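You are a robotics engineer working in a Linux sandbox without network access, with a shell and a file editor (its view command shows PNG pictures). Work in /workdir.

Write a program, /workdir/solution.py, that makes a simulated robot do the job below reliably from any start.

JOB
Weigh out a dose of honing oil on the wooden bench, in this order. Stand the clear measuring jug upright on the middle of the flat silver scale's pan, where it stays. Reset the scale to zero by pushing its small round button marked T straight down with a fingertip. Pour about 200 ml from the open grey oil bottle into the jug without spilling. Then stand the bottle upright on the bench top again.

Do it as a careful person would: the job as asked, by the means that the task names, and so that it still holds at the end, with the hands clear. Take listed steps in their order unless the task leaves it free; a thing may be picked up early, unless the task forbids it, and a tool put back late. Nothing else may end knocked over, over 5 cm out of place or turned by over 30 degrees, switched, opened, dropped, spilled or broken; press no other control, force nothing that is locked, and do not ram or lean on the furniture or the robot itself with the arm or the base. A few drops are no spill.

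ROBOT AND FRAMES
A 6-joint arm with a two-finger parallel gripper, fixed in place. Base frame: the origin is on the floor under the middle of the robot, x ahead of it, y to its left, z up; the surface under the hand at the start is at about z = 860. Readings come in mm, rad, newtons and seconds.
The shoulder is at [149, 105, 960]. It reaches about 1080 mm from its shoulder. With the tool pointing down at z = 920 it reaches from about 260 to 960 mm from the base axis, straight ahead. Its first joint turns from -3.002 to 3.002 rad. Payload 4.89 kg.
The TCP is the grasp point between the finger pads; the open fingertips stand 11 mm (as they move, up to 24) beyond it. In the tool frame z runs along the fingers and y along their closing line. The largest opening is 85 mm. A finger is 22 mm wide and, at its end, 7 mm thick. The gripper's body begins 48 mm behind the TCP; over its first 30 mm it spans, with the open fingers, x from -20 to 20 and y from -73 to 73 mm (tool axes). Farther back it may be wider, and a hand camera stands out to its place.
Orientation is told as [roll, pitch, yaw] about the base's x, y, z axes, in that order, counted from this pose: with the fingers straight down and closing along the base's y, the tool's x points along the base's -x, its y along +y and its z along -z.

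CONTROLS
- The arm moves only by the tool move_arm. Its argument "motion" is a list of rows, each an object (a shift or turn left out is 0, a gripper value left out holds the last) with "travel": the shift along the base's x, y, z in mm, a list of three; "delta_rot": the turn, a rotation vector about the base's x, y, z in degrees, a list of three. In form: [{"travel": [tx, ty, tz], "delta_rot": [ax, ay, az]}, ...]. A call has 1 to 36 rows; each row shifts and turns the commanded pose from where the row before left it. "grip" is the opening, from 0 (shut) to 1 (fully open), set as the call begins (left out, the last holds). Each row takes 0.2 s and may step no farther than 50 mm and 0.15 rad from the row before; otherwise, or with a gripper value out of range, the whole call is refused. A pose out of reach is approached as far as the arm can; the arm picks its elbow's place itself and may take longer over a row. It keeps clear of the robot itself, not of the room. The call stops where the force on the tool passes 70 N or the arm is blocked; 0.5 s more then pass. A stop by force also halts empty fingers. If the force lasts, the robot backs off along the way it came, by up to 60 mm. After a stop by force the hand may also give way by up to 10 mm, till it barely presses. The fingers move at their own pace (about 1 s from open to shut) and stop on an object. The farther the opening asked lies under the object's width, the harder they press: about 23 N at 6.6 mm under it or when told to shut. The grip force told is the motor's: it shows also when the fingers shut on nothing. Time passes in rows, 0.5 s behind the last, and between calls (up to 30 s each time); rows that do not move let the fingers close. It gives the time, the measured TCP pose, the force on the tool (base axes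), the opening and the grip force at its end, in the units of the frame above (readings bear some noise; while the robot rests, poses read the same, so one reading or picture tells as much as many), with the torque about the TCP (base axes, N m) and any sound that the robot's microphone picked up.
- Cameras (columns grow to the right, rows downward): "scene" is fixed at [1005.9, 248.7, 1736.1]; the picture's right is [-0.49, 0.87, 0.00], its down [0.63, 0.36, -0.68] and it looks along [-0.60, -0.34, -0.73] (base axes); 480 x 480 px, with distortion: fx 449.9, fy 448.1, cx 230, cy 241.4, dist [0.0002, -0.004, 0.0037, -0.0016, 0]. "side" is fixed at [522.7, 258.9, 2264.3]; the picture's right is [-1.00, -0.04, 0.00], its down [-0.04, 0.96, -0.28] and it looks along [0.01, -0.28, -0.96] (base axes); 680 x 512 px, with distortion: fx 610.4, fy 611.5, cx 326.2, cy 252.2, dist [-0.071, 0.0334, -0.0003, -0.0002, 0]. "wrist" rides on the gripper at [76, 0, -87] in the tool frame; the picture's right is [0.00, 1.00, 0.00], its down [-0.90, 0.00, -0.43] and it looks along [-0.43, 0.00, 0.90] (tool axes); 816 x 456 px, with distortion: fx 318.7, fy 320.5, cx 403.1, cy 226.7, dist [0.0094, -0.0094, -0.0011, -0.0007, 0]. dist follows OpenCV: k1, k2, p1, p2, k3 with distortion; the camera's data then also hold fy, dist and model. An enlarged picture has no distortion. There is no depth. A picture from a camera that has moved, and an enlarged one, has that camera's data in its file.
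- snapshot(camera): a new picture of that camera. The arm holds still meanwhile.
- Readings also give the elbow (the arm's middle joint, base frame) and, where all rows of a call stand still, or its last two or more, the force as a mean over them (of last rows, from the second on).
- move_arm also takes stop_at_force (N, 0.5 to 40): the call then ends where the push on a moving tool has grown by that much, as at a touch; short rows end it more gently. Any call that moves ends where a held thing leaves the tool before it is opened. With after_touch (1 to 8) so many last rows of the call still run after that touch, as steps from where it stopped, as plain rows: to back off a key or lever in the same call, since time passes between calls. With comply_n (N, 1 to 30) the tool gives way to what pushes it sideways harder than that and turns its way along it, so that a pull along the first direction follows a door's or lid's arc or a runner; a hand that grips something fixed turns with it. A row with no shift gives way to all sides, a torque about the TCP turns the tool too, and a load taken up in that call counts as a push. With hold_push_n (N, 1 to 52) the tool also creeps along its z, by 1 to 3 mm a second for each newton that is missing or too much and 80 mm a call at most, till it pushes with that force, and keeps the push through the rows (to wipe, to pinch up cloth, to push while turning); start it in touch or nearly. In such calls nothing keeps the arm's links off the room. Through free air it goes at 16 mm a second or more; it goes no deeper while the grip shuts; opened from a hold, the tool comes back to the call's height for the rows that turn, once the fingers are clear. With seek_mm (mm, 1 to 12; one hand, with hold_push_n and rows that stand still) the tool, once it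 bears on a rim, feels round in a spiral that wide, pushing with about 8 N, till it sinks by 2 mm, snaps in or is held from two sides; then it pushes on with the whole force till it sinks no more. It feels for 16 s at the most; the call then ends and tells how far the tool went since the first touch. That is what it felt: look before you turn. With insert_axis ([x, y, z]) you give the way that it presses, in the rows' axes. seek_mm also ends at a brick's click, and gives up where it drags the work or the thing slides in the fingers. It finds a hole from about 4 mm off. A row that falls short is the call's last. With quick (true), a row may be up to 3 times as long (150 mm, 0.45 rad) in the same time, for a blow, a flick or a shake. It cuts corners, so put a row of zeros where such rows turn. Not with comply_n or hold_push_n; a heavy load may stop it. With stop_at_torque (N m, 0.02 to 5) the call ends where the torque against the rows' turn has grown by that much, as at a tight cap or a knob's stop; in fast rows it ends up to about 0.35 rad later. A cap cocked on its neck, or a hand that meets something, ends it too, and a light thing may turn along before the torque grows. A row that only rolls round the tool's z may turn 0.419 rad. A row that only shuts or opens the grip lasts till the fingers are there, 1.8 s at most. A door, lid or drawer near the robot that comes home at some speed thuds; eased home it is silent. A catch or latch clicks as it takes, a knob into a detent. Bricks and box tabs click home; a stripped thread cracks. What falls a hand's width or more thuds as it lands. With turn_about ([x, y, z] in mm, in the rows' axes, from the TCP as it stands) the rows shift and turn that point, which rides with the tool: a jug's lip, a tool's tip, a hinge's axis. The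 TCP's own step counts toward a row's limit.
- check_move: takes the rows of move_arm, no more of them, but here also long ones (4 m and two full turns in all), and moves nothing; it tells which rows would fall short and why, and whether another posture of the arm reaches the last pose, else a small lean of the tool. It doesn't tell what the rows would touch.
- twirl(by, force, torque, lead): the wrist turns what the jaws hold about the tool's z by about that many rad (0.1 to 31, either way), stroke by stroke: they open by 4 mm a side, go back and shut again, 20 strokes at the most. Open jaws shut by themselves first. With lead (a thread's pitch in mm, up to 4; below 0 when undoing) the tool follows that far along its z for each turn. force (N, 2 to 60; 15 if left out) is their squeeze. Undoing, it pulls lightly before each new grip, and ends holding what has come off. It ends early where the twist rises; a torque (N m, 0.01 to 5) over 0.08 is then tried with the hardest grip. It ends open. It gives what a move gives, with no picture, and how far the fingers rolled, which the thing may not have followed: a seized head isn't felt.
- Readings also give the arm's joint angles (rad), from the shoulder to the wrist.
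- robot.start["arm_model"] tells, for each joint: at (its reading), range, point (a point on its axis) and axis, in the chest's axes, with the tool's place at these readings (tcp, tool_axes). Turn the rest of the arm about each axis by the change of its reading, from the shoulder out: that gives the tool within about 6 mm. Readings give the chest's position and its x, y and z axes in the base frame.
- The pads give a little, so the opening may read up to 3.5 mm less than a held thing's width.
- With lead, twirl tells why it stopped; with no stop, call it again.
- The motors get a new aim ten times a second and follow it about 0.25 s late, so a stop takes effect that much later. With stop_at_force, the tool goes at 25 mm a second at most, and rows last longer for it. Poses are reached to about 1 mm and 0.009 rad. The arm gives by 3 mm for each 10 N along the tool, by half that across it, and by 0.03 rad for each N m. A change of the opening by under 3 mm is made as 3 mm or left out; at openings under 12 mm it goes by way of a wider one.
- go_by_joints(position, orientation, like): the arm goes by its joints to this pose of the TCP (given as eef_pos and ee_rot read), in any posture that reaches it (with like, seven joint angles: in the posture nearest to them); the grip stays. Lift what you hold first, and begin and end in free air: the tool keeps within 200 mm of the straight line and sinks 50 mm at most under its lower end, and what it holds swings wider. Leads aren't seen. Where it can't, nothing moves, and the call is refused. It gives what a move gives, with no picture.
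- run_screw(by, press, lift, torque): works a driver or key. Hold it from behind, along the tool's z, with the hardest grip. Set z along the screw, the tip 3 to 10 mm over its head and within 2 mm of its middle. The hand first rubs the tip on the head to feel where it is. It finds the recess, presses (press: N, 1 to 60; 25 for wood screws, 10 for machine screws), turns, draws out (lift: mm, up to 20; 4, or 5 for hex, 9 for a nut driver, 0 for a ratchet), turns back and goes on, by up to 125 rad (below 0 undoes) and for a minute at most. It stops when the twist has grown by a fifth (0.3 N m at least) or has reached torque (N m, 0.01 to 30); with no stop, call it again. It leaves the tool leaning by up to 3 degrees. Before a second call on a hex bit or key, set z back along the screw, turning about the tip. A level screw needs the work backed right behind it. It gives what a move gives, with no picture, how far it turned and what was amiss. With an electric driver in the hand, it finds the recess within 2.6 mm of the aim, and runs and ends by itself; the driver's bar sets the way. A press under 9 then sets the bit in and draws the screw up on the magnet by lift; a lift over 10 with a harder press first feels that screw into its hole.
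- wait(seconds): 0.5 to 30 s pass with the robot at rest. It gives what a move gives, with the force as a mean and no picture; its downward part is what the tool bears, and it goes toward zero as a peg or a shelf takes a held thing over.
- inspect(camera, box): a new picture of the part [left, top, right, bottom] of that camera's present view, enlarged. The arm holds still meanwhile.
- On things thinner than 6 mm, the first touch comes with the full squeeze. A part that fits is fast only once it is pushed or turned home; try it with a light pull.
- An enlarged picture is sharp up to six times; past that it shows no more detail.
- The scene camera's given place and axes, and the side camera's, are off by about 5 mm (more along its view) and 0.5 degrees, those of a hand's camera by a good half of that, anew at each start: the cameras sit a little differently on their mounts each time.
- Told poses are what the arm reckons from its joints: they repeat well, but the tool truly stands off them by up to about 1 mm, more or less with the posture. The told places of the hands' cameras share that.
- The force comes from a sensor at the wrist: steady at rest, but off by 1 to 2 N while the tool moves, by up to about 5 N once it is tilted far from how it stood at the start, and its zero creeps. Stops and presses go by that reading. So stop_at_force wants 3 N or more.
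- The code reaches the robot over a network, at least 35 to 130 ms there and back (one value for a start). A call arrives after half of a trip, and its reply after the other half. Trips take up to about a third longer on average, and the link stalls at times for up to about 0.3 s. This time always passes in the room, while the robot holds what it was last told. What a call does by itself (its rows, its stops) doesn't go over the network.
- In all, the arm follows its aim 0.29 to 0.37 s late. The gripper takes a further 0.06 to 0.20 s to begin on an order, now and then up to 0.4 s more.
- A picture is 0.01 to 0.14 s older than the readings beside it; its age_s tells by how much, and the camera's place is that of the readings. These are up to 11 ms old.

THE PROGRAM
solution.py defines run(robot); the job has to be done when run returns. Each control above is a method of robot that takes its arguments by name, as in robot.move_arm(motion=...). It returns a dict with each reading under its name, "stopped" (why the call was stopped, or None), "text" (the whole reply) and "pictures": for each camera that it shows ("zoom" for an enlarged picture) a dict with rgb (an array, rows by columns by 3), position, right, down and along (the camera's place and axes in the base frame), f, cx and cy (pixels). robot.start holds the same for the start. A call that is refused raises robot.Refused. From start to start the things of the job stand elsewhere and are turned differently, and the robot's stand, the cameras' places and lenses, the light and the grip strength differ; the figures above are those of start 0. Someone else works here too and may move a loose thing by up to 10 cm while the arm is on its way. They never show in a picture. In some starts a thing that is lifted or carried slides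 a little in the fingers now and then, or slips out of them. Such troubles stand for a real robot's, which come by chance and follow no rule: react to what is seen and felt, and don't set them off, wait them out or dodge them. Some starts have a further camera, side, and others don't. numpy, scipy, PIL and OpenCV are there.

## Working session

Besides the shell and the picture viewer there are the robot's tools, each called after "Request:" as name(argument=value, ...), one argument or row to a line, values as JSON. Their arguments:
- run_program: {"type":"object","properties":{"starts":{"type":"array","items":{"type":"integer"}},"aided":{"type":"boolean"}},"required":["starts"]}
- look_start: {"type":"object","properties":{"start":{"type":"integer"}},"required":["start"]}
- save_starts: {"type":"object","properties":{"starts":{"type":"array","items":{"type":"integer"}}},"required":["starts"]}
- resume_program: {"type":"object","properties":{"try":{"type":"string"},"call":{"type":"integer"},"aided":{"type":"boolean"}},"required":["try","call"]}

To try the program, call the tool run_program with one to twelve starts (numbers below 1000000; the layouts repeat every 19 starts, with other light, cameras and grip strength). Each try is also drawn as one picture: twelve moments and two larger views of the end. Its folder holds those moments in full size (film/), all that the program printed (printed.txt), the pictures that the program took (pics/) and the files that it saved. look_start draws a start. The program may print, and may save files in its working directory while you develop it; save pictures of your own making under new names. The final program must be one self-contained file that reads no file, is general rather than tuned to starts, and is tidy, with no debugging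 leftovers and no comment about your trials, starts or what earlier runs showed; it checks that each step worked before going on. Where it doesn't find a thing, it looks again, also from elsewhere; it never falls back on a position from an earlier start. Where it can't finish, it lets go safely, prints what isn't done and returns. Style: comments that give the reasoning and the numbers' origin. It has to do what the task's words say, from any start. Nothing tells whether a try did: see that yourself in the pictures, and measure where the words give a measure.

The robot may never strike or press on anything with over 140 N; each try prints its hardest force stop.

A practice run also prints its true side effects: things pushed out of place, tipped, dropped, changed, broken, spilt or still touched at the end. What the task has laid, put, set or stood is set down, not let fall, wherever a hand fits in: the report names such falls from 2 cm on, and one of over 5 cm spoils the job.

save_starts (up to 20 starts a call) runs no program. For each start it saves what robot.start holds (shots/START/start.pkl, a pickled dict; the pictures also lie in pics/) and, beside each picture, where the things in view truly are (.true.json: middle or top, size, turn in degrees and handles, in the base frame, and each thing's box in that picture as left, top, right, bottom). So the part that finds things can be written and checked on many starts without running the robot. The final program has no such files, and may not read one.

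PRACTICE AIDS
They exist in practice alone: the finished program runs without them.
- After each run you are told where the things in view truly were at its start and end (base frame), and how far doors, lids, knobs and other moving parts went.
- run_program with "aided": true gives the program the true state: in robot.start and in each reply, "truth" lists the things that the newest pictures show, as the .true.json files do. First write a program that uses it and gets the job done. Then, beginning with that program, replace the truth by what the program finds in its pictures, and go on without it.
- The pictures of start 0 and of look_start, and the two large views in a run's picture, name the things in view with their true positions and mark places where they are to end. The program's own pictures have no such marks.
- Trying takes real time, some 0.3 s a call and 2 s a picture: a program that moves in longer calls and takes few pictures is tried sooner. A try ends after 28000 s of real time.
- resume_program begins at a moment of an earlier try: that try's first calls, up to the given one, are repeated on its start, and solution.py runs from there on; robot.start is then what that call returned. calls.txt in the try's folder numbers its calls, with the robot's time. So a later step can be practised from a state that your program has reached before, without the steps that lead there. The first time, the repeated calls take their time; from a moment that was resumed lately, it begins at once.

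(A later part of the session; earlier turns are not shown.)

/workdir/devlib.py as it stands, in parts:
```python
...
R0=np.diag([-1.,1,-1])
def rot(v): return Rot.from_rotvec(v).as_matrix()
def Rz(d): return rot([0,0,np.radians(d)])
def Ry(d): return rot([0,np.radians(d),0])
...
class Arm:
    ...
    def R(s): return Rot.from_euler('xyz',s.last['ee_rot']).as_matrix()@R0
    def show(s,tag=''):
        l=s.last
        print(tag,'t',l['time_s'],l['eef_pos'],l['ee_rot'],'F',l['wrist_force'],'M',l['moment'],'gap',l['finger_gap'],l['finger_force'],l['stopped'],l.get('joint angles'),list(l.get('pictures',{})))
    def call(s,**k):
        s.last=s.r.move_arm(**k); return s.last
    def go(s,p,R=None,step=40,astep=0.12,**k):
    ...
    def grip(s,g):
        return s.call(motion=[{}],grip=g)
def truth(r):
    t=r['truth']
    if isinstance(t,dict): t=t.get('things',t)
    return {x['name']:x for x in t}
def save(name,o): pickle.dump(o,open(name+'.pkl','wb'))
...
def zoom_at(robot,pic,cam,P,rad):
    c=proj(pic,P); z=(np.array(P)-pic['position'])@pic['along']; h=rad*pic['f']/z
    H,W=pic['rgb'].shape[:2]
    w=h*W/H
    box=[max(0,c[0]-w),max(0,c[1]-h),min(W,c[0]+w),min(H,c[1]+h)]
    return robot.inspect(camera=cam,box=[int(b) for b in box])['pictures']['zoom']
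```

```bash
cd /workdir; head -6 runs/005_start0/printed.txt | cut -c1-450; sed -n 36,46p runs/005_start0/calls.txt; ls runs/005_start0/film
```

```text
near t 54.9 [619.5, 55.1, 1037.8] [0.056, 1.197, 1.81] F [-0.8, -1.5, -11.1] M [0.04, -0.07, 0.07] gap 57.2 22.6 None [0.26, 0.351, 0.0, 1.794, 1.941, 2.761, -1.374] []
near t 55.8 [620.2, 53.9, 1037.0] [0.058, 1.197, 1.811] F [-0.5, -1.4, -10.9] M [0.07, -0.05, 0.05] gap 57.2 22.4 None [0.258, 0.353, 0.0, 1.796, 1.948, 2.761, -1.379] []
near t 56.7 [620.3, 53.9, 1037.1] [0.056, 1.197, 1.81] F [-0.6, -1.1, -11.1] M [0.06, -0.05, 0.05] gap 57.2 22.5 None [0.258, 0.353, 0.0, 1.796, 1.948, 2.761, -1.379] []
34 71.5 [-0.41, -1.13, -10.89] [0.06, -0.04, 0.01] {'centre': [625.0, 31.0, 1046.0], 'yaw': -79.0, 'tilt': 7, 'foot_top_z': [928.0, 1164.0]} {'centre': [733.0, -200.0, 950.0], 'yaw': 26.0, 'tilt': 0, 'foot_top_z': [878.0, 1023.0]}
37 87.3 [-0.47, -1.09, -10.93] [0.06, -0.07, 0.1] {'centre': [625.0, 31.0, 1046.0], 'yaw': -79.0, 'tilt': 7, 'foot_top_z': [928.0, 1165.0]} {'centre': [733.0, -200.0, 950.0], 'yaw': 26.0, 'tilt': 0, 'foot_top_z': [878.0, 1023.0]}
40 104.0 [-0.41, -1.08, -10.9] [0.09, -0.04, 0.05] {'centre': [625.0, 31.0, 1046.0], 'yaw': -79.0, 'tilt': 7, 'foot_top_z': [928.0, 1164.0]} {'centre': [733.0, -200.0, 950.0], 'yaw': 26.0, 'tilt': 0, 'foot_top_z': [878.0, 1023.0]}
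36 49.8 s wait
37 49.8 s snapshot
38 51.4 s move_arm
39 54.9 s move_arm
40 55.8 s move_arm
41 56.7 s move_arm
42 64.6 s move_arm
43 69.9 s move_arm
44 71.5 s wait
45 71.6 s inspect
46 71.7 s snapshot
00_0s.png
01_18s.png
02_36s.png
03_50s.png
04_70s.png
05_95s.png
06_130s.png
07_157s.png
08_190s.png
09_236s.png
10_285s.png
11_332s.png
```

View /workdir/runs/005_start0/film.png

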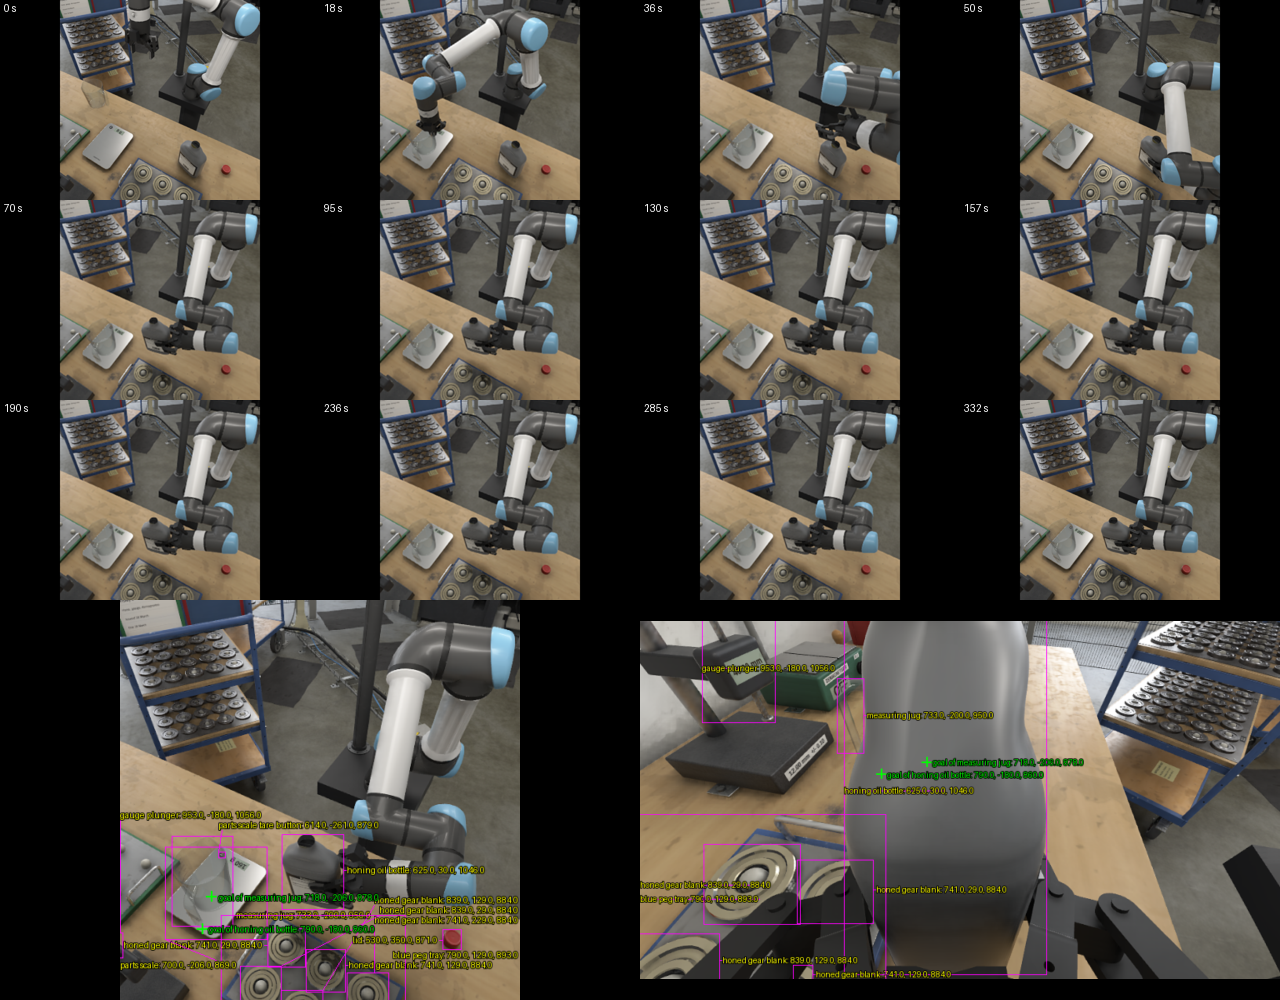

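```bash
cd /workdir; cat > solution.py <<'E'
import sys,os,time
sys.path.insert(0,'/workdir')
from devlib import *
def run(robot):
    a=Arm(robot)
    for m in ([dict(travel=[10,-40,10],delta_rot=[0,0,3])],[dict(travel=[0,-40,0])],[dict(travel=[0,0,60])],[dict(delta_rot=[8,0,0])],[dict(delta_rot=[0,0,20])],[dict(delta_rot=[0,0,60])],[dict(delta_rot=[0,0,-10])]):
        print(m,robot.check_move(motion=m)['text'])
    r=robot.move_arm(motion=[dict(travel=[10,-40,10],delta_rot=[0,0,3])]*2); print(r['text'],r['stopped'],list(r))
E
```

```text
(no output)
```

Request:
resume_program(
  try="005_start0",
  call=39,
  aided=true,
)

```text
start 0: the program ran to its end; ended at 56 s after 8 calls; force stops 0; side effects: motor oil is still touched; picture: runs/006_start0/film.png
truly, at the start (base frame, mm): measuring jug middle [503.0, -449.0, 932.0], turned 89.0 degrees; parts scale pan top [718.0, -206.0, 878.0], turned -90.0 degrees; parts scale tare button middle [614.0, -261.0, 879.0], slid to -0.0 (shut 0.0, open 2.0); honing oil bottle middle [600.0, 195.0, 971.0], turned -109.0 degrees; checking bench top top [790.0, -180.0, 860.0], turned 90.0 degrees
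truly, at the end (base frame, mm): measuring jug middle [733.0, -200.0, 950.0], turned 26.0 degrees; parts scale pan top [718.0, -206.0, 878.0], turned -90.0 degrees; parts scale tare button middle [614.0, -261.0, 879.0], slid to -0.0 (shut 0.0, open 2.0); honing oil bottle middle [625.0, 31.0, 1047.0], turned -79.0 degrees; checking bench top top [790.0, -180.0, 860.0], turned 90.0 degrees; honed gear blank middle [741.0, 29.0, 884.0], turned 110.0 degrees; honed gear blank middle [741.0, 129.0, 884.0], turned 140.0 degrees; blue peg tray middle [790.0, 129.0, 893.0], turned -90.0 degrees; honed gear blank middle [741.0, 229.0, 884.0], turned 90.0 degrees; honed gear blank middle [839.0, 29.0, 884.0], turned -20.0 degrees; honed gear blank middle [839.0, 129.0, 884.0], turned -70.0 degrees; parts scale middle [700.0, -206.0, 869.0], turned -90.0 degrees; honed gear blank middle [839.0, 229.0, 884.0], turned -120.0 degrees; lid middle [530.0, 350.0, 871.0], turned 90.0 degrees; sponge middle [790.0, 374.0, 876.0]; gauge plunger middle [953.0, -180.0, 1056.0], slid to -0.0 (shut 0.0, open 28.0)
truly, parts that move: parts scale tare button slides from 0 (shut) to 2 (open) mm: -0 at the start, -0 to -0 on the way, -0 at the end; gauge plunger slides from 0 (shut) to 28 (open) mm: -0 at the start, -0 to -0 on the way, -0 at the end
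[{'travel': [10, -40, 10], 'delta_rot': [0, 0, 3]}] would fall short: row 1 (row 1: the arm would meet the robot's body; short by 41.0 mm and 0.052 rad; no clear posture reaches the last pose from here; it does with the tool turned by [0.035, -0.087, 0.244] rad about the base axes)
[{'travel': [0, -40, 0]}] would fall short: row 1 (row 1: the arm would meet the robot's body; short by 36.0 mm and 0.0 rad; no clear posture reaches the last pose from here; it does with the tool turned by [-0.192, 0.035, -0.175] rad about the base axes)
[{'travel': [0, 0, 60]}] every row is in reach
[{'delta_rot': [8, 0, 0]}] every row is in reach
[{'delta_rot': [0, 0, 20]}] would fall short: row 1 (row 1: the arm would meet the robot's body; short by 0.0 mm and 0.349 rad; no clear posture reaches the last pose from here; it does with the tool turned by [0.052, -0.07, 0.244] rad about the base axes)
[{'delta_rot': [0, 0, 60]}] would fall short: row 1 (row 1: the arm would meet the robot's body; short by 0.0 mm and 1.03 rad; another posture of the arm reaches the last pose)
[{'delta_rot': [0, 0, -10]}] every row is in reach
time_s: 56.3
eef_pos: [620.4, 54.1, 1037.7]
ee_rot: [0.058, 1.197, 1.81]
wrist_force: [-0.6, -1.3, -11.1]
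moment: [0.03, -0.06, 0.06]
finger_gap: 57.2
finger_force: 23.1
joint angles: [0.258, 0.351, 0.0, 1.794, 1.946, 2.761, -1.379]
elbow: [200.0, 44.0, 1359.1]
out of reach, approached as far as the arm can: row 1 (row 1: the arm would meet the robot's body; short by 41.0 mm and 0.052 rad)
joints allow a turn about the tool's z of: [1.745, 0.0]
chest position: [0.2, 0.1, 960.0]
chest axes: [[1.0, 0.0, -0.0002], [0.0, 1.0, 0.0], [0.0002, 0.0, 1.0]] None ['stopped', 'text', 'time_s', 'eef_pos', 'ee_rot', 'wrist_force', 'moment', 'finger_gap', 'finger_force', 'joint angles', 'elbow', 'out of reach, approached as far as the arm can', "joints allow a turn about the tool's z of", 'chest position', 'chest axes', 'truth', 'pictures']
```

```bash
cd /workdir
cat > kin.py <<'E'
import numpy as np
from devlib import *
def ik(p,R):
    z=R[:,2]; W=p-242*z-np.array([60,0,960.])
    d=np.hypot(W[0],W[1])
    if d<140: return None
    q1=np.arctan2(W[1],W[0])-np.arcsin(134.2/d)
    r=np.array([np.cos(q1),np.sin(q1),0]); t=np.array([-r[1],r[0],0])
    k=np.cross(t,z); k/=np.linalg.norm(k)
    V=W+100*k; a,b=V@r,V[2]
    c=(a*a+b*b-425**2-392.2**2)/(2*425*392.2)
    if abs(c)>1: return None
    q3=np.arccos(c); q2=np.arctan2(a,b)-np.arctan2(392.2*np.sin(q3),425+392.2*c)
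    q4=q2+q3-np.arctan2(k[2],-k@r)
    return np.array([q1,q2,q3,q4,np.arccos(t@z),np.arctan2(np.cross(k,R[:,0])@z,k@R[:,0])])
ZS=np.array([0,5,145,152,160,170,180,190,197,210.])
A=np.array([56,58.5,58.5,56,50,40,29,19.5,17,17]); Bt=np.array([27,29,29,28,26,23.5,21,18,17,17]); N=np.array([4,4,4,4,3.7,3.3,2.8,2.3,2,2])
def inside(P,m=0):
    z=P[...,2]
    a=np.interp(z,ZS,A)+m; b=np.interp(z,ZS,Bt)+m; n=np.interp(z,ZS,N)
    return (z>-m)&(z<210+m)&((abs(P[...,0])/a)**n+(abs(P[...,1])/b)**n<1)
def surf(dz=5,na=40):
    z=np.arange(0,211,dz)[:,None]; t=np.linspace(0,2*np.pi,na,endpoint=False)[None]
    a=np.interp(z,ZS,A); b=np.interp(z,ZS,Bt); n=np.interp(z,ZS,N)
    return np.stack([a*np.sign(np.cos(t))*abs(np.cos(t))**(2/n),b*np.sign(np.sin(t))*abs(np.sin(t))**(2/n),z+0*t],-1).reshape(-1,3)
g=np.stack(np.meshgrid(np.arange(-59,60,2.),np.arange(-29,30,2.),np.arange(1,210,2.),indexing='ij'),-1).reshape(-1,3)
VOX=g[inside(g,-1.2)]
def held(beta,th):
    d=np.array([np.cos(np.radians(beta)),np.sin(np.radians(beta)),0]); up=np.cos(np.radians(th))*np.array([0,0,1])-np.sin(np.radians(th))*d
    m=VOX@up<(16*d+[0,0,210])@up
    return m.sum()*8e-3, VOX[m].mean(0)
if __name__=='__main__':
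    for p,e in (([620.4,54.1,1037.7],[0.058,1.197,1.81]),([607.8,215.7,999.3],[0.016,1.305,1.258]),([361.9,277.2,1040.9],[-0.002,-0.864,-0.337])):
        print(ik(np.array(p),Rot.from_euler('xyz',e).as_matrix()@R0).round(3))
    print(len(VOX)*8e-3)
    for b in (0,30,45,60,90): print(b,[(th,int(held(b,th)[0])) for th in range(30,95,5)])
E
python3 kin.py
```

```text
[ 0.258  0.352  1.793  1.942  2.76  -1.375]
[ 0.434  0.88   0.883  0.567  2.342 -0.272]
[ 0.829 -0.186  2.356  2.601  2.346  0.989]
1023.7760000000001
0 [(30, 1018), (35, 1015), (40, 1008), (45, 988), (50, 969), (55, 940), (60, 901), (65, 848), (70, 768), (75, 661), (80, 552), (85, 447), (90, 344)]
30 [(30, 1018), (35, 1015), (40, 1010), (45, 997), (50, 978), (55, 951), (60, 916), (65, 866), (70, 792), (75, 682), (80, 560), (85, 439), (90, 320)]
45 [(30, 1018), (35, 1015), (40, 1012), (45, 1002), (50, 987), (55, 963), (60, 932), (65, 886), (70, 818), (75, 709), (80, 573), (85, 427), (90, 284)]
60 [(30, 1018), (35, 1016), (40, 1013), (45, 1007), (50, 995), (55, 977), (60, 950), (65, 910), (70, 848), (75, 744), (80, 589), (85, 409), (90, 238)]
90 [(30, 1018), (35, 1016), (40, 1013), (45, 1008), (50, 1003), (55, 991), (60, 968), (65, 934), (70, 880), (75, 787), (80, 608), (85, 395), (90, 186)]
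```

```bash
cd /workdir; cat > solution.py <<'E'
import sys,os,time
sys.path.insert(0,'/workdir')
from devlib import *
from kin import ik
def ev(d): return np.array([np.cos(np.radians(d)),np.sin(np.radians(d)),0])
def tr(a,n): 
    t=truth(a.last).get(n); return t and {k:v for k,v in t.items() if k not in('box','size','name','handles','axis','shut_open','moves')}
def run(robot):
    a=Arm(robot); T=truth(robot.start)
    j=T['measuring jug']; J=np.array(j['centre'])-16*ev(j['yaw']); J[2]=1005
    b=T['honing oil bottle']; B=np.array(b['centre']); B[2]=860
    S=np.array(T['parts scale pan']['top']); K=np.array(T['parts scale tare button']['handles'][0])
    snap=lambda c='wrist': robot.snapshot(camera=c)['pictures'][c]
    az=j['yaw']+90; yaw=az-90
    R=rot(np.radians(3.35)*ev(az+90))@Rz(yaw)@R0
    G=J+56.5*ev(az)+[0,0,-20]
    a.go(G+[0,0,120],R,grip=0.5); a.go(G+[0,0,50],R)
    a.go(G,R,step=15); a.grip(0)
    a.go(G+[0,0,80],R,step=15)
    d=Rz(-45-j['yaw']) ; R2=d@R; G2=S+[0,0,145]+d@(G-J)
    a.go(G2+[0,0,60],R2); a.go(G2+[0,0,10],R2,step=15)
    a.go(G2+[0,0,-6],R2,step=2,stop_at_force=4); print(a.last['stopped'])
    a.grip(.5); a.go(a.p+[0,0,80],step=20); print(tr(a,'measuring jug')); 
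    R=Rz(28)@R0
    a.go(K+[0,0,230],R,grip=0)
    a.go(K+[0,0,50],R); a.go(K+[0,0,32],R); snap()
    for i in range(12):
        a.call(motion=[dict(travel=[0,0,-1]),{},{}]); print(a.p,tr(a,'parts scale tare button'), a.last.get('mean force'), [(k,a.last[k]) for k in a.last if 'sound' in k or 'hear' in k])
        if a.last['wrist_force'][2]>7: break
    a.go(K+[0,0,230],R); p=snap(); zoom_at(robot,p,'wrist',S+[-102,0,0],40)
    a.go(K+[0,0,350],R)
    # touch the lip
    a.go(B+[0,17,330],R0); a.go(B+[0,17,260],R0); a.go(B+[0,17,215],R0,step=1.5,stop_at_force=3); a.show('lip')
    a.go(B+[0,17,330],R0,grip=1)
    h=b['yaw']+180; phi=20
    R=Rz(h)@Ry(-(90-phi))@R0
    G=B-22*ev(h)+[0,0,100]
    P=G-110*R[:,2]
    print(ik(P,R))
    a.go(P+[0,0,200],R); a.show('hi'); a.go(P,R); a.show('pre'); snap(); 
    a.go(G,R,step=15); a.show('at'); snap()
    a.last=robot.wait(seconds=2); print(a.last['mean force'],a.last['moment'])
    a.grip(0); a.show('shut'); print(tr(a,'honing oil bottle'))
    a.go(G+[0,0,40],R,step=10); a.show('up'); print(tr(a,'honing oil bottle')); snap()
    a.last=robot.wait(seconds=2); print(a.last['mean force'],a.last['moment']); print(tr(a,'honing oil bottle'))
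E
```

```text
(no output)
```

Request:
run_program(
  starts=[18],
  aided=true,
)

```text
start 18: the program ran to its end; ended at 70 s after 44 calls; force stops 0; side effects: none; picture: runs/007_start18/film.png
truly, at the start (base frame, mm): measuring jug middle [476.0, -480.0, 932.0], turned 84.0 degrees; parts scale pan top [718.0, -178.0, 878.0], turned -90.0 degrees; parts scale tare button middle [614.0, -233.0, 879.0], slid to -0.0 (shut 0.0, open 2.0); honing oil bottle middle [533.0, 110.0, 971.0], turned -177.0 degrees; checking bench top top [790.0, -130.0, 860.0], turned 90.0 degrees
truly, at the end (base frame, mm): measuring jug middle [727.0, -188.0, 950.0], turned -50.0 degrees; parts scale pan top [718.0, -178.0, 878.0], turned -90.0 degrees; parts scale tare button middle [614.0, -233.0, 879.0], slid to -0.0 (shut 0.0, open 2.0); honing oil bottle middle [533.0, 110.0, 971.0], turned -177.0 degrees; checking bench top top [790.0, -130.0, 860.0], turned 90.0 degrees; lid middle [530.0, 400.0, 871.0], turned 90.0 degrees; honed gear blank middle [741.0, 57.0, 884.0], turned 110.0 degrees; honed gear blank middle [741.0, 157.0, 884.0], turned 140.0 degrees; honed gear blank middle [741.0, 257.0, 884.0], turned 90.0 degrees
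truly, parts that move: parts scale tare button slides from 0 (shut) to 2 (open) mm: -0 at the start, -0 to 2 on the way, -0 at the end; top bench drawer slides from 0 (shut) to 420 (open) mm: 0 at the start, 0 to 0 on the way, 0 at the end; gauge plunger slides from 0 (shut) to 28 (open) mm: -0 at the start, -0 to -0 on the way, -0 at the end; demagnetiser switch turns from 0 (shut) to 90 (open) degrees: 0 at the start, 0 to 0 on the way, 0 at the end
.0], 'now': -0.0} [-0.05, -0.05, 0.3] []
[ 614.3 -233.4  909. ] {'centre': [614.0, -233.0, 879.0], 'now': -0.0} [-0.18, -0.07, 0.3] []
[ 614.2 -233.4  908. ] {'centre': [614.0, -233.0, 879.0], 'now': -0.0} [-0.22, 0.08, 0.01] []
[ 614.1 -233.3  906.9] {'centre': [614.0, -233.0, 879.0], 'now': -0.0} [-0.22, 0.27, -0.04] []
[ 614.2 -233.4  906. ] {'centre': [614.0, -233.0, 879.0], 'now': -0.0} [-0.23, 0.31, 0.11] []
[ 614.  -233.2  904.9] {'centre': [614.0, -233.0, 879.0], 'now': -0.0} [-0.4, 0.13, 0.22] []
[ 614.2 -233.3  904.2] {'centre': [614.0, -233.0, 879.0], 'now': 0.0} [-0.34, -0.02, 1.1] []
[ 614.2 -233.2  903.6] {'centre': [614.0, -233.0, 878.0], 'now': 0.6} [-0.21, -0.15, 1.68] []
[ 614.1 -233.3  903. ] {'centre': [614.0, -233.0, 878.0], 'now': 1.3} [-0.15, -0.18, 2.22] [('heard', 'click')]
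[ 614.  -233.1  902.2] {'centre': [614.0, -233.0, 877.0], 'now': 2.0} [-0.26, 0.02, 3.78] []
lip t 54.3 [532.9, 126.5, 1106.7] [-0.005, -0.002, 0.002] F [-0.1, 0.0, 1.1] M [0.0, -0.03, 0.01] gap 0.0 30.4 stopped in row 11: the force on the tool changed by as much as was asked; the commanded pose now lies on the row's line, as far along as the tool got [-0.014, -0.045, 0.0, 1.709, 1.663, 1.576, -0.016] []
[-0.43950995  0.19548055  3.07504383  4.44972494  1.11096918 -0.18124087]
hi t 58.6 [408.6, 102.8, 1197.8] [-0.004, -1.224, 0.054] F [4.4, -0.5, -1.7] M [-0.1, -0.01, 0.16] gap 85.2 0.0 None [-0.435, -1.004, 0.0, 2.576, 2.754, 1.115, -0.18] []
pre t 60.0 [408.4, 103.6, 1124.0] [-0.002, -1.224, 0.054] F [4.5, -1.0, -1.0] M [-0.1, 0.1, 0.24] gap 85.2 0.0 None [-0.428, -0.955, 0.0, 2.761, 2.988, 1.122, -0.176] []
at t 61.1 [408.6, 103.6, 1123.1] [-0.002, -1.222, 0.054] F [4.4, -1.1, -1.3] M [-0.09, 0.05, 0.24] gap 85.2 0.1 None [-0.428, -0.953, 0.0, 2.763, 2.991, 1.122, -0.176] []
[4.41, -0.95, -1.26] [-0.09, 0.04, 0.24]
shut t 66.1 [408.6, 103.6, 1123.1] [-0.002, -1.222, 0.054] F [4.4, -1.0, -1.2] M [-0.09, 0.06, 0.23] gap 0.0 30.3 None [-0.428, -0.953, 0.0, 2.763, 2.991, 1.122, -0.176] []
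{'centre': [533.0, 110.0, 971.0], 'yaw': -177.0, 'tilt': 0, 'foot_top_z': [860.0, 1083.0]}
up t 67.1 [408.6, 103.6, 1123.1] [-0.002, -1.222, 0.054] F [4.4, -0.8, -1.2] M [-0.1, 0.06, 0.21] gap 0.0 30.8 None [-0.428, -0.953, 0.0, 2.763, 2.991, 1.122, -0.176] []
{'centre': [533.0, 110.0, 971.0], 'yaw': -177.0, 'tilt': 0, 'foot_top_z': [860.0, 1083.0]}
[4.44, -0.96, -1.29] [-0.1, 0.05, 0.21]
{'centre': [533.0, 110.0, 971.0], 'yaw': -177.0, 'tilt': 0, 'foot_top_z': [860.0, 1083.0]}
```

```bash
cd /workdir
cat > solution.py <<'E'
import sys,os,time
sys.path.insert(0,'/workdir')
from devlib import *
def ev(d): return np.array([np.cos(np.radians(d)),np.sin(np.radians(d)),0])
def run(robot):
    a=Arm(robot); T=truth(robot.start); data=[]
    def snap(tag):
        r=robot.snapshot(camera='wrist'); T.update(truth(r)); data.append((tag,r['pictures']['wrist'],dict(T))); return r['pictures']['wrist']
    def zoom(tag,p,P,rad): data.append((tag,zoom_at(robot,p,'wrist',P,rad),dict(T)))
    def tr(n='honing oil bottle'):
        t=truth(a.last).get(n); return t and (t['centre'],t['yaw'],t['tilt'])
    for y in (-400,-100,200):
        a.go([520,y,1300],R0); snap('survey')
    S=np.array(T['parts scale pan']['top'])
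    a.go(S+[-30,0,340],R0); p=snap('scale'); zoom('scalez',p,S+[-17,0,0],140)
    for k in range(2):
        j=T['measuring jug']; J=np.array(j['centre'])-16*ev(j['yaw']); J[2]=1005
        a.go(J+[76-55,0,270-87]+np.random.uniform(-12,12,3),R0); p=snap('jug'); zoom('jugz',p,J,130)
        if T['measuring jug']['centre']==j['centre']: break
        print('jug moved',j['centre'],T['measuring jug']['centre'])
    for k in range(2):
        b=T['honing oil bottle']; B=np.array(b['centre']); B[2]=860
        a.go(B+[76-40,0,350]+np.random.uniform(-12,12,3),R0); p=snap('bottle'); zoom('bottlez',p,B+[0,0,150],110)
        if T['honing oil bottle']['centre']==b['centre']: break
        print('bottle moved',b['centre'],T['honing oil bottle']['centre'])
    save('data',data)
    yaw=(b['yaw']+90)%180-90
    R=Rz(yaw)@R0
    a.go(B+[0,0,280],R); snap('neck')
    if T['honing oil bottle']['centre']!=b['centre']:
        print('bottle moved late',b['centre'],T['honing oil bottle']['centre'])
        b=T['honing oil bottle']; B=np.array(b['centre']); B[2]=860; yaw=(b['yaw']+90)%180-90; R=Rz(yaw)@R0;a.go(B+[0,0,280],R)
    a.go(B+[0,0,218],R,step=15); a.last=robot.wait(seconds=1); f0=a.last['mean force'][2]
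    a.grip(0); print('shut',a.last['finger_gap'],a.last['finger_force'],a.last['wrist_force'],tr())
    a.go(B+[0,0,240],R,step=5); a.last=robot.wait(seconds=1); print('WEIGHT',round(f0-a.last['mean force'][2],2),a.last['finger_gap'],a.last['finger_force'],a.p,tr(),a.last.get('heard'))
    for d in (30,0):
        a.go(B+[0,0,260],Rz(d)@R,step=5,astep=.05);print(a.last['finger_gap'],a.p,tr(),a.last.get('heard'))
    a.go(B+[0,0,210],R,step=3,stop_at_force=9); print(a.p,tr()); a.grip(1); a.go(B+[0,0,300],R)
E
```

```text
(no output)
```

Request:
run_program(
  starts=[0,1,2,3,4,5],
  aided=true,
)

```text
start 0: the program ran to its end; ended at 42 s after 27 calls; force stops 0; side effects: none; picture: runs/008_start0/film.png
truly, at the start (base frame, mm): measuring jug middle [503.0, -449.0, 932.0], turned 89.0 degrees; parts scale pan top [718.0, -206.0, 878.0], turned -90.0 degrees; parts scale tare button middle [614.0, -261.0, 879.0], slid to -0.0 (shut 0.0, open 2.0); honing oil bottle middle [600.0, 195.0, 971.0], turned -109.0 degrees; checking bench top top [790.0, -180.0, 860.0], turned 90.0 degrees
truly, at the end (base frame, mm): measuring jug middle [503.0, -449.0, 932.0], turned 89.0 degrees; parts scale pan top [718.0, -206.0, 878.0], turned -90.0 degrees; parts scale tare button middle [614.0, -261.0, 879.0], slid to -0.0 (shut 0.0, open 2.0); honing oil bottle middle [600.0, 195.0, 971.0], turned -110.0 degrees; checking bench top top [790.0, -180.0, 860.0], turned 90.0 degrees; honed gear blank middle [741.0, 229.0, 884.0], turned 90.0 degrees; honed gear blank middle [741.0, 129.0, 884.0], turned 140.0 degrees; lid middle [530.0, 350.0, 871.0], turned 90.0 degrees; honed gear blank middle [741.0, 29.0, 884.0], turned 110.0 degrees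; blue peg tray middle [790.0, 129.0, 893.0], turned -90.0 degrees; honed gear blank middle [839.0, 229.0, 884.0], turned -120.0 degrees; honed gear blank middle [839.0, 129.0, 884.0], turned -70.0 degrees; sponge middle [790.0, 374.0, 876.0]; honed gear blank middle [839.0, 29.0, 884.0], turned -20.0 degrees
truly, parts that move: parts scale tare button slides from 0 (shut) to 2 (open) mm: -0 at the start, -0 to -0 on the way, -0 at the end; gauge plunger slides from 0 (shut) to 28 (open) mm: -0 at the start, -0 to -0 on the way, -0 at the end
shut 35.9 22.9 [-0.2, -0.5, -0.1] ([600.0, 195.0, 971.0], -109.0, 0)
WEIGHT 9.94 34.0 22.8 [ 600.2  195.8 1099.9] ([602.0, 196.0, 989.0], -110.0, 1) None
34.0 [ 600.4  194.2 1119.5] ([600.0, 195.0, 1008.0], -79.0, 0) None
34.0 [ 601.   196.1 1119.5] ([602.0, 197.0, 1008.0], -110.0, 0) None
[ 599.6  194.7 1082.7] ([600.0, 195.0, 972.0], -110.0, 0)

start 1: the program ran to its end; ended at 40 s after 27 calls; force stops 0; side effects: none; picture: runs/008_start1/film.png
truly, at the start (base frame, mm): measuring jug middle [449.0, -145.0, 932.0], turned 98.0 degrees; parts scale pan top [704.0, -80.0, 878.0], turned -90.0 degrees; parts scale tare button middle [600.0, -135.0, 879.0], slid to -0.0 (shut 0.0, open 2.0); honing oil bottle middle [594.0, 124.0, 971.0], turned -79.0 degrees; checking bench top top [740.0, -80.0, 860.0], turned 90.0 degrees
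truly, at the end (base frame, mm): measuring jug middle [449.0, -145.0, 932.0], turned 98.0 degrees; parts scale pan top [704.0, -80.0, 878.0], turned -90.0 degrees; parts scale tare button middle [600.0, -135.0, 879.0], slid to -0.0 (shut 0.0, open 2.0); honing oil bottle middle [594.0, 125.0, 971.0], turned -79.0 degrees; checking bench top top [740.0, -80.0, 860.0], turned 90.0 degrees; honed gear blank middle [727.0, 155.0, 884.0], turned 110.0 degrees; honed gear blank middle [727.0, 255.0, 884.0], turned 140.0 degrees; honed gear blank middle [825.0, 155.0, 884.0], turned -20.0 degrees; parts scale middle [686.0, -80.0, 869.0], turned -90.0 degrees; blue peg tray middle [776.0, 255.0, 893.0], turned -90.0 degrees; honed gear blank middle [825.0, 255.0, 884.0], turned -70.0 degrees; honed gear blank middle [727.0, 355.0, 884.0], turned 90.0 degrees; gauge plunger middle [903.0, -80.0, 1056.0], slid to -0.0 (shut 0.0, open 28.0); honed gear blank middle [825.0, 355.0, 884.0], turned -120.0 degrees; lid middle [480.0, 450.0, 871.0], turned 90.0 degrees
truly, parts that move: parts scale tare button slides from 0 (shut) to 2 (open) mm: -0 at the start, -0 to -0 on the way, -0 at the end; gauge plunger slides from 0 (shut) to 28 (open) mm: -0 at the start, -0 to -0 on the way, -0 at the end
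shut 36.3 35.4 [1.3, 0.6, -0.5] ([594.0, 124.0, 972.0], -79.0, 0)
WEIGHT 9.61 33.9 35.9 [ 593.5  124.4 1100.2] ([593.0, 125.0, 989.0], -79.0, 0) None
33.9 [ 594.2  124.5 1119.4] ([594.0, 124.0, 1008.0], -50.0, 1) None
33.9 [ 594.   124.6 1120.7] ([594.0, 125.0, 1009.0], -79.0, 0) None
[ 593.8  123.9 1082.8] ([594.0, 125.0, 972.0], -79.0, 0)

start 2: the program ran to its end; ended at 41 s after 27 calls; force stops 0; side effects: none; picture: runs/008_start2/film.png
truly, at the start (base frame, mm): measuring jug middle [566.0, -470.0, 932.0], turned -150.0 degrees; parts scale pan top [718.0, -83.0, 878.0], turned -90.0 degrees; parts scale tare button middle [614.0, -138.0, 879.0], slid to -0.0 (shut 0.0, open 2.0); honing oil bottle middle [465.0, 197.0, 971.0], turned 138.0 degrees; checking bench top top [790.0, -130.0, 860.0], turned 90.0 degrees
truly, at the end (base frame, mm): measuring jug middle [566.0, -470.0, 932.0], turned -150.0 degrees; parts scale pan top [718.0, -83.0, 878.0], turned -90.0 degrees; parts scale tare button middle [614.0, -138.0, 879.0], slid to -0.0 (shut 0.0, open 2.0); honing oil bottle middle [467.0, 198.0, 971.0], turned 138.0 degrees; checking bench top top [790.0, -130.0, 860.0], turned 90.0 degrees; lid middle [530.0, 400.0, 871.0], turned 90.0 degrees; honed gear blank middle [741.0, 152.0, 884.0], turned 110.0 degrees; honed gear blank middle [741.0, 252.0, 884.0], turned 140.0 degrees; honed gear blank middle [741.0, 352.0, 884.0], turned 90.0 degrees; blue peg tray middle [790.0, 252.0, 893.0], turned -90.0 degrees
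truly, parts that move: parts scale tare button slides from 0 (shut) to 2 (open) mm: -0 at the start, -0 to -0 on the way, -0 at the end; gauge plunger slides from 0 (shut) to 28 (open) mm: -0 at the start, -0 to -0 on the way, -0 at the end
shut 36.4 29.6 [-0.2, -0.5, 0.0] ([465.0, 197.0, 971.0], 138.0, 0)
WEIGHT 9.91 34.0 29.6 [ 465.4  197.5 1100. ] ([466.0, 198.0, 988.0], 137.0, 0) None
34.0 [ 465.5  197.7 1119.7] ([466.0, 199.0, 1008.0], 168.0, 0) None
34.0 [ 465.8  196.7 1120. ] ([466.0, 197.0, 1008.0], 138.0, 0) None
[ 465.9  196.7 1083.2] ([466.0, 197.0, 972.0], 138.0, 0)

start 3: the program ran to its end; ended at 40 s after 27 calls; force stops 0; side effects: none; picture: runs/008_start3/film.png
truly, at the start (base frame, mm): measuring jug middle [529.0, -333.0, 932.0], turned 141.0 degrees; parts scale pan top [810.0, -130.0, 878.0], turned -90.0 degrees; parts scale tare button middle [706.0, -185.0, 879.0], slid to -0.0 (shut 0.0, open 2.0); honing oil bottle middle [679.0, 242.0, 971.0], turned -32.0 degrees; checking bench top top [840.0, -130.0, 860.0], turned 90.0 degrees
truly, at the end (base frame, mm): measuring jug middle [529.0, -333.0, 932.0], turned 141.0 degrees; parts scale pan top [810.0, -130.0, 878.0], turned -90.0 degrees; parts scale tare button middle [706.0, -185.0, 879.0], slid to -0.0 (shut 0.0, open 2.0); honing oil bottle middle [676.0, 240.0, 971.0], turned -32.0 degrees; checking bench top top [840.0, -130.0, 860.0], turned 90.0 degrees; honed gear blank middle [833.0, 205.0, 884.0], turned 140.0 degrees; honed gear blank middle [833.0, 305.0, 884.0], turned 90.0 degrees; lid middle [580.0, 400.0, 871.0], turned 90.0 degrees; honed gear blank middle [833.0, 105.0, 884.0], turned 110.0 degrees; blue peg tray middle [882.0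, 205.0, 893.0], turned -90.0 degrees; honed gear blank middle [931.0, 205.0, 884.0], turned -70.0 degrees; honed gear blank middle [931.0, 305.0, 884.0], turned -120.0 degrees; honed gear blank middle [931.0, 105.0, 884.0], turned -20.0 degrees; sponge middle [882.0, 450.0, 876.0]
truly, parts that move: parts scale tare button slides from 0 (shut) to 2 (open) mm: -0 at the start, -0 to -0 on the way, -0 at the end; gauge plunger slides from 0 (shut) to 28 (open) mm: -0 at the start, -0 to -0 on the way, -0 at the end
shut 36.3 26.7 [0.5, 0.9, 0.2] ([679.0, 242.0, 972.0], -32.0, 0)
WEIGHT 9.69 34.0 26.8 [ 679.5  242.  1099.3] ([680.0, 242.0, 988.0], -32.0, 1) None
34.0 [ 679.8  242.2 1119.9] ([680.0, 242.0, 1009.0], -2.0, 0) None
34.0 [ 678.3  242.6 1120.2] ([677.0, 242.0, 1009.0], -31.0, 0) None
[ 678.3  241.8 1083.1] ([677.0, 241.0, 972.0], -32.0, 1)

start 4: the program ran to its end; ended at 40 s after 27 calls; force stops 0; side effects: none; picture: runs/008_start4/film.png
truly, at the start (base frame, mm): measuring jug middle [509.0, -403.0, 932.0], turned 68.0 degrees; parts scale pan top [590.0, -180.0, 878.0], turned -90.0 degrees; parts scale tare button middle [486.0, -235.0, 879.0], slid to -0.0 (shut 0.0, open 2.0); honing oil bottle middle [391.0, 8.0, 971.0], turned -60.0 degrees; checking bench top top [740.0, -180.0, 860.0], turned 90.0 degrees
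truly, at the end (base frame, mm): measuring jug middle [509.0, -403.0, 932.0], turned 68.0 degrees; parts scale pan top [590.0, -180.0, 878.0], turned -90.0 degrees; parts scale tare button middle [486.0, -235.0, 879.0], slid to -0.0 (shut 0.0, open 2.0); honing oil bottle middle [391.0, 8.0, 971.0], turned -61.0 degrees; checking bench top top [740.0, -180.0, 860.0], turned 90.0 degrees; honed gear blank middle [613.0, 55.0, 884.0], turned 110.0 degrees; honed gear blank middle [613.0, 155.0, 884.0], turned 140.0 degrees; parts scale middle [572.0, -180.0, 869.0], turned -90.0 degrees; blue peg tray middle [662.0, 155.0, 893.0], turned -90.0 degrees; honed gear blank middle [711.0, 55.0, 884.0], turned -20.0 degrees; honed gear blank middle [613.0, 255.0, 884.0], turned 90.0 degrees; honed gear blank middle [711.0, 155.0, 884.0], turned -70.0 degrees
truly, parts that move: parts scale tare button slides from 0 (shut) to 2 (open) mm: -0 at the start, -0 to -0 on the way, -0 at the end; gauge plunger slides from 0 (shut) to 28 (open) mm: -0 at the start, -0 to -0 on the way, -0 at the end
shut 36.9 26.1 [-0.4, -0.3, 1.1] ([391.0, 8.0, 971.0], -60.0, 0)
WEIGHT 10.09 34.0 26.0 [ 391.3    7.9 1099.8] ([392.0, 8.0, 988.0], -61.0, 0) None
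34.0 [ 391.6    7.7 1119.3] ([392.0, 8.0, 1008.0], -30.0, 0) None
34.0 [ 390.8    8.1 1121.1] ([391.0, 8.0, 1009.0], -61.0, 0) None
[ 390.8    8.1 1083.1] ([391.0, 8.0, 972.0], -61.0, 0)

start 5: the program ran to its end; ended at 46 s after 27 calls; force stops 0; side effects: none; picture: runs/008_start5/film.png
truly, at the start (base frame, mm): measuring jug middle [547.0, -496.0, 932.0], turned 82.0 degrees; parts scale pan top [665.0, -130.0, 878.0], turned -90.0 degrees; parts scale tare button middle [561.0, -185.0, 879.0], slid to -0.0 (shut 0.0, open 2.0); honing oil bottle middle [496.0, 298.0, 971.0], turned -41.0 degrees; checking bench top top [790.0, -130.0, 860.0], turned 90.0 degrees
truly, at the end (base frame, mm): measuring jug middle [547.0, -496.0, 932.0], turned 82.0 degrees; parts scale pan top [665.0, -130.0, 878.0], turned -90.0 degrees; parts scale tare button middle [561.0, -185.0, 879.0], slid to -0.0 (shut 0.0, open 2.0); honing oil bottle middle [494.0, 298.0, 971.0], turned -41.0 degrees; checking bench top top [790.0, -130.0, 860.0], turned 90.0 degrees; lid middle [530.0, 400.0, 871.0], turned 90.0 degrees; honed gear blank middle [688.0, 305.0, 884.0], turned 90.0 degrees; honed gear blank middle [688.0, 205.0, 884.0], turned 140.0 degrees; honed gear blank middle [688.0, 105.0, 884.0], turned 110.0 degrees; blue peg tray middle [737.0, 205.0, 893.0], turned -90.0 degrees; honed gear blank middle [786.0, 305.0, 884.0], turned -120.0 degrees; sponge middle [737.0, 450.0, 876.0]; honed gear blank middle [786.0, 205.0, 884.0], turned -70.0 degrees; honed gear blank middle [786.0, 105.0, 884.0], turned -20.0 degrees
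truly, parts that move: parts scale tare button slides from 0 (shut) to 2 (open) mm: -0 at the start, -0 to -0 on the way, -0 at the end; gauge plunger slides from 0 (shut) to 28 (open) mm: -0 at the start, -0 to -0 on the way, -0 at the end
shut 36.7 37.3 [-0.6, 0.2, 0.5] ([496.0, 298.0, 971.0], -41.0, 0)
WEIGHT 9.48 33.8 37.6 [ 495.7  298.8 1100.1] ([495.0, 299.0, 989.0], -40.0, 0) None
33.8 [ 495.9  297.4 1119.4] ([494.0, 298.0, 1008.0], -11.0, 1) None
33.8 [ 496.   298.4 1120.8] ([495.0, 300.0, 1009.0], -40.0, 0) None
[ 496.1  298.3 1083.2] ([495.0, 298.0, 972.0], -41.0, 0)
```

```bash
cd /workdir
cp solution.py collect.py
cat > solution.py <<'E'
import sys,os,time
sys.path.insert(0,'/workdir')
from devlib import *
def ev(d): return np.array([np.cos(np.radians(d)),np.sin(np.radians(d)),0])
def tr(a,n='honing oil bottle'):
    t=truth(a.last).get(n); return t and [v for k,v in t.items() if k not in('box','size','name','handles','foot_top_z')]
def run(robot):
    a=Arm(robot)
    S=np.array([718,-206,878.])
    snap=lambda c='wrist': robot.snapshot(camera=c)['pictures'][c]
    sc=snap('scene'); sd=snap('side')
    phi=15
    Rg=Ry(-(90-phi))@Rz(180)@R0
    def pose(th,lip,h=-40):
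        Rb=Rz(h)@Ry(th)
        return lip+Rb@(np.array([-22,0,100.])-[17,0,216]), Rb@Rg
    a.go(a.p+[0,0,60],step=15)
    lip=S+[0,0,145+100]-15*ev(-40)
    a.go(*pose(28,np.array([600,100,1170.]),-109),step=15,astep=.04); a.show('near')
    a.go(*pose(28,lip-60*ev(-40)),step=15,astep=.04); a.show('near')
    a.go(*pose(32,lip),step=10,astep=.04); a.show('near')
    for th in range(36,72,3):
        a.go(*pose(th,lip),astep=.01); a.last=robot.wait(seconds=1)
        print(th,a.last['time_s'],a.last['mean force'][2],tr(a),a.last.get('heard'))
        zoom_at(robot,sc,'scene',S+[-50,0,130],170)
    print(a.last['text'][-200:])
    a.go(*pose(30,lip),astep=.05);zoom_at(robot,sc,'scene',S+[-50,0,70],120)
E
```

```text
(no output)
```

Request:
resume_program(
  try="004_start0",
  call=36,
  aided=true,
)

```text
start 0: the program ran to its end; ended at 110 s after 44 calls; force stops 0; side effects: motor oil is still touched; picture: runs/009_start0/film.png
truly, at the start (base frame, mm): measuring jug middle [503.0, -449.0, 932.0], turned 89.0 degrees; parts scale pan top [718.0, -206.0, 878.0], turned -90.0 degrees; parts scale tare button middle [614.0, -261.0, 879.0], slid to -0.0 (shut 0.0, open 2.0); honing oil bottle middle [600.0, 195.0, 971.0], turned -109.0 degrees; checking bench top top [790.0, -180.0, 860.0], turned 90.0 degrees
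truly, at the end (base frame, mm): measuring jug middle [759.0, -219.0, 950.0], turned 26.0 degrees; parts scale pan top [718.0, -206.0, 878.0], turned -90.0 degrees; parts scale tare button middle [614.0, -261.0, 879.0], slid to -0.0 (shut 0.0, open 2.0); honing oil bottle middle [655.0, -153.0, 1040.0], turned -40.0 degrees; checking bench top top [790.0, -180.0, 860.0], turned 90.0 degrees; parts scale middle [700.0, -206.0, 869.0], turned -90.0 degrees; honed gear blank middle [741.0, 29.0, 884.0], turned 110.0 degrees; honed gear blank middle [839.0, 29.0, 884.0], turned -20.0 degrees; gauge plunger middle [953.0, -180.0, 1056.0], slid to -0.0 (shut 0.0, open 28.0); honed gear blank middle [741.0, 129.0, 884.0], turned 140.0 degrees; blue peg tray middle [790.0, 129.0, 893.0], turned -90.0 degrees; honed gear blank middle [839.0, 129.0, 884.0], turned -70.0 degrees; honed gear blank middle [741.0, 229.0, 884.0], turned 90.0 degrees; green peg tray middle [790.0, -515.0, 893.0], turned -90.0 degrees; honed gear blank middle [839.0, 229.0, 884.0], turned -120.0 degrees
truly, parts that move: parts scale tare button slides from 0 (shut) to 2 (open) mm: -0 at the start, -0 to -0 on the way, -0 at the end; gauge plunger slides from 0 (shut) to 28 (open) mm: -0 at the start, -0 to -0 on the way, -0 at the end
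near t 54.8 [629.2, 183.7, 1085.7] [0.005, 0.827, 1.244] F [-1.2, -2.0, -11.2] M [0.1, -0.1, 0.0] gap 57.2 22.6 None [0.325, 0.576, 0.0, 1.025, 1.014, 2.194, -0.724] []
near t 61.7 [591.3, -102.0, 1039.0] [0.009, 0.821, 2.445] F [1.3, -0.2, -8.7] M [0.13, 0.24, -0.13] gap 57.2 22.3 None [-0.311, 0.003, 0.0, 2.262, 3.047, 1.859, -2.871] []
near t 63.6 [633.9, -135.9, 1045.3] [-0.004, 0.754, 2.444] F [-0.2, -0.3, -8.8] M [0.11, 0.02, 0.01] gap 57.2 22.8 None [-0.372, 0.079, 0.0, 2.114, 2.92, 1.789, -2.899] []
36 67.5 -9.78 [[648.0, -148.0, 1048.0], -40.0, 36] None
39 70.8 -9.03 [[645.0, -145.0, 1052.0], -41.0, 39] None
42 74.4 -9.02 [[642.0, -143.0, 1057.0], -40.0, 42] None
45 78.0 -9.25 [[640.0, -142.0, 1062.0], -40.0, 45] None
48 81.5 -9.25 [[638.0, -139.0, 1066.0], -40.0, 48] None
51 85.1 -9.14 [[635.0, -137.0, 1071.0], -40.0, 51] None
54 88.6 -8.81 [[633.0, -136.0, 1076.0], -40.0, 54] None
57 92.2 -9.26 [[631.0, -134.0, 1081.0], -40.0, 57] None
60 95.8 -9.57 [[630.0, -132.0, 1086.0], -40.0, 60] None
63 99.1 -9.2 [[628.0, -132.0, 1092.0], -40.0, 62] None
66 102.7 -9.16 [[627.0, -130.0, 1096.0], -41.0, 66] None
69 106.0 -9.06 [[626.0, -129.0, 1102.0], -39.0, 68] None
22.5
joint angles: [-0.44, 0.082, 0.0, 1.581, 1.768, 1.593, -2.883]
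elbow: [94.0, -7.9, 1383.9]
chest position: [0.2, 0.1, 960.0]
chest axes: [[1.0, 0.0, -0.0002], [0.0, 1.0, 0.0], [0.0002, 0.0, 1.0]]
```

```bash
cd /workdir; tail -5 runs/009_start0/calls.txt; cat > solution.py <<'E'
import sys,os,time
sys.path.insert(0,'/workdir')
from devlib import *
def ev(d): return np.array([np.cos(np.radians(d)),np.sin(np.radians(d)),0])
def tr(a,n='honing oil bottle'):
    t=truth(a.last).get(n); return t and [v for k,v in t.items() if k not in('box','size','name','handles','foot_top_z')]
def run(robot):
    a=Arm(robot)
    S=np.array([718,-206,878.]); J=np.array([744,-226,878.])
    snap=lambda c='wrist': robot.snapshot(camera=c)['pictures'][c]
    sc=snap('scene'); sd=snap('side')
    phi=15
    Rg=Ry(-(90-phi))@Rz(180)@R0
    def pose(th,lip,h=-40):
        Rb=Rz(h)@Ry(th)
        return lip+Rb@(np.array([-22,0,100.])-[17,0,216]), Rb@Rg
    lip=J+[0,0,145+80]-20*ev(-40)
    a.go(*pose(69,lip),step=10,astep=.04); a.show('near')
    for th in range(71,96,2):
        lip[2]-=3
        a.go(*pose(th,lip),astep=.01); a.last=robot.wait(seconds=1)
        print(th,a.last['time_s'],a.last['mean force'][2],tr(a),a.last.get('heard'))
        zoom_at(robot,sc,'scene',S+[-40,0,100],170)
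    a.go(*pose(70,lip+[0,0,40]),astep=.05);zoom_at(robot,sc,'scene',S+[-40,0,70],120)
E
```

```text
76 104.5 s move_arm
77 106.0 s wait
78 106.1 s inspect
79 109.7 s move_arm
80 109.7 s inspect
```

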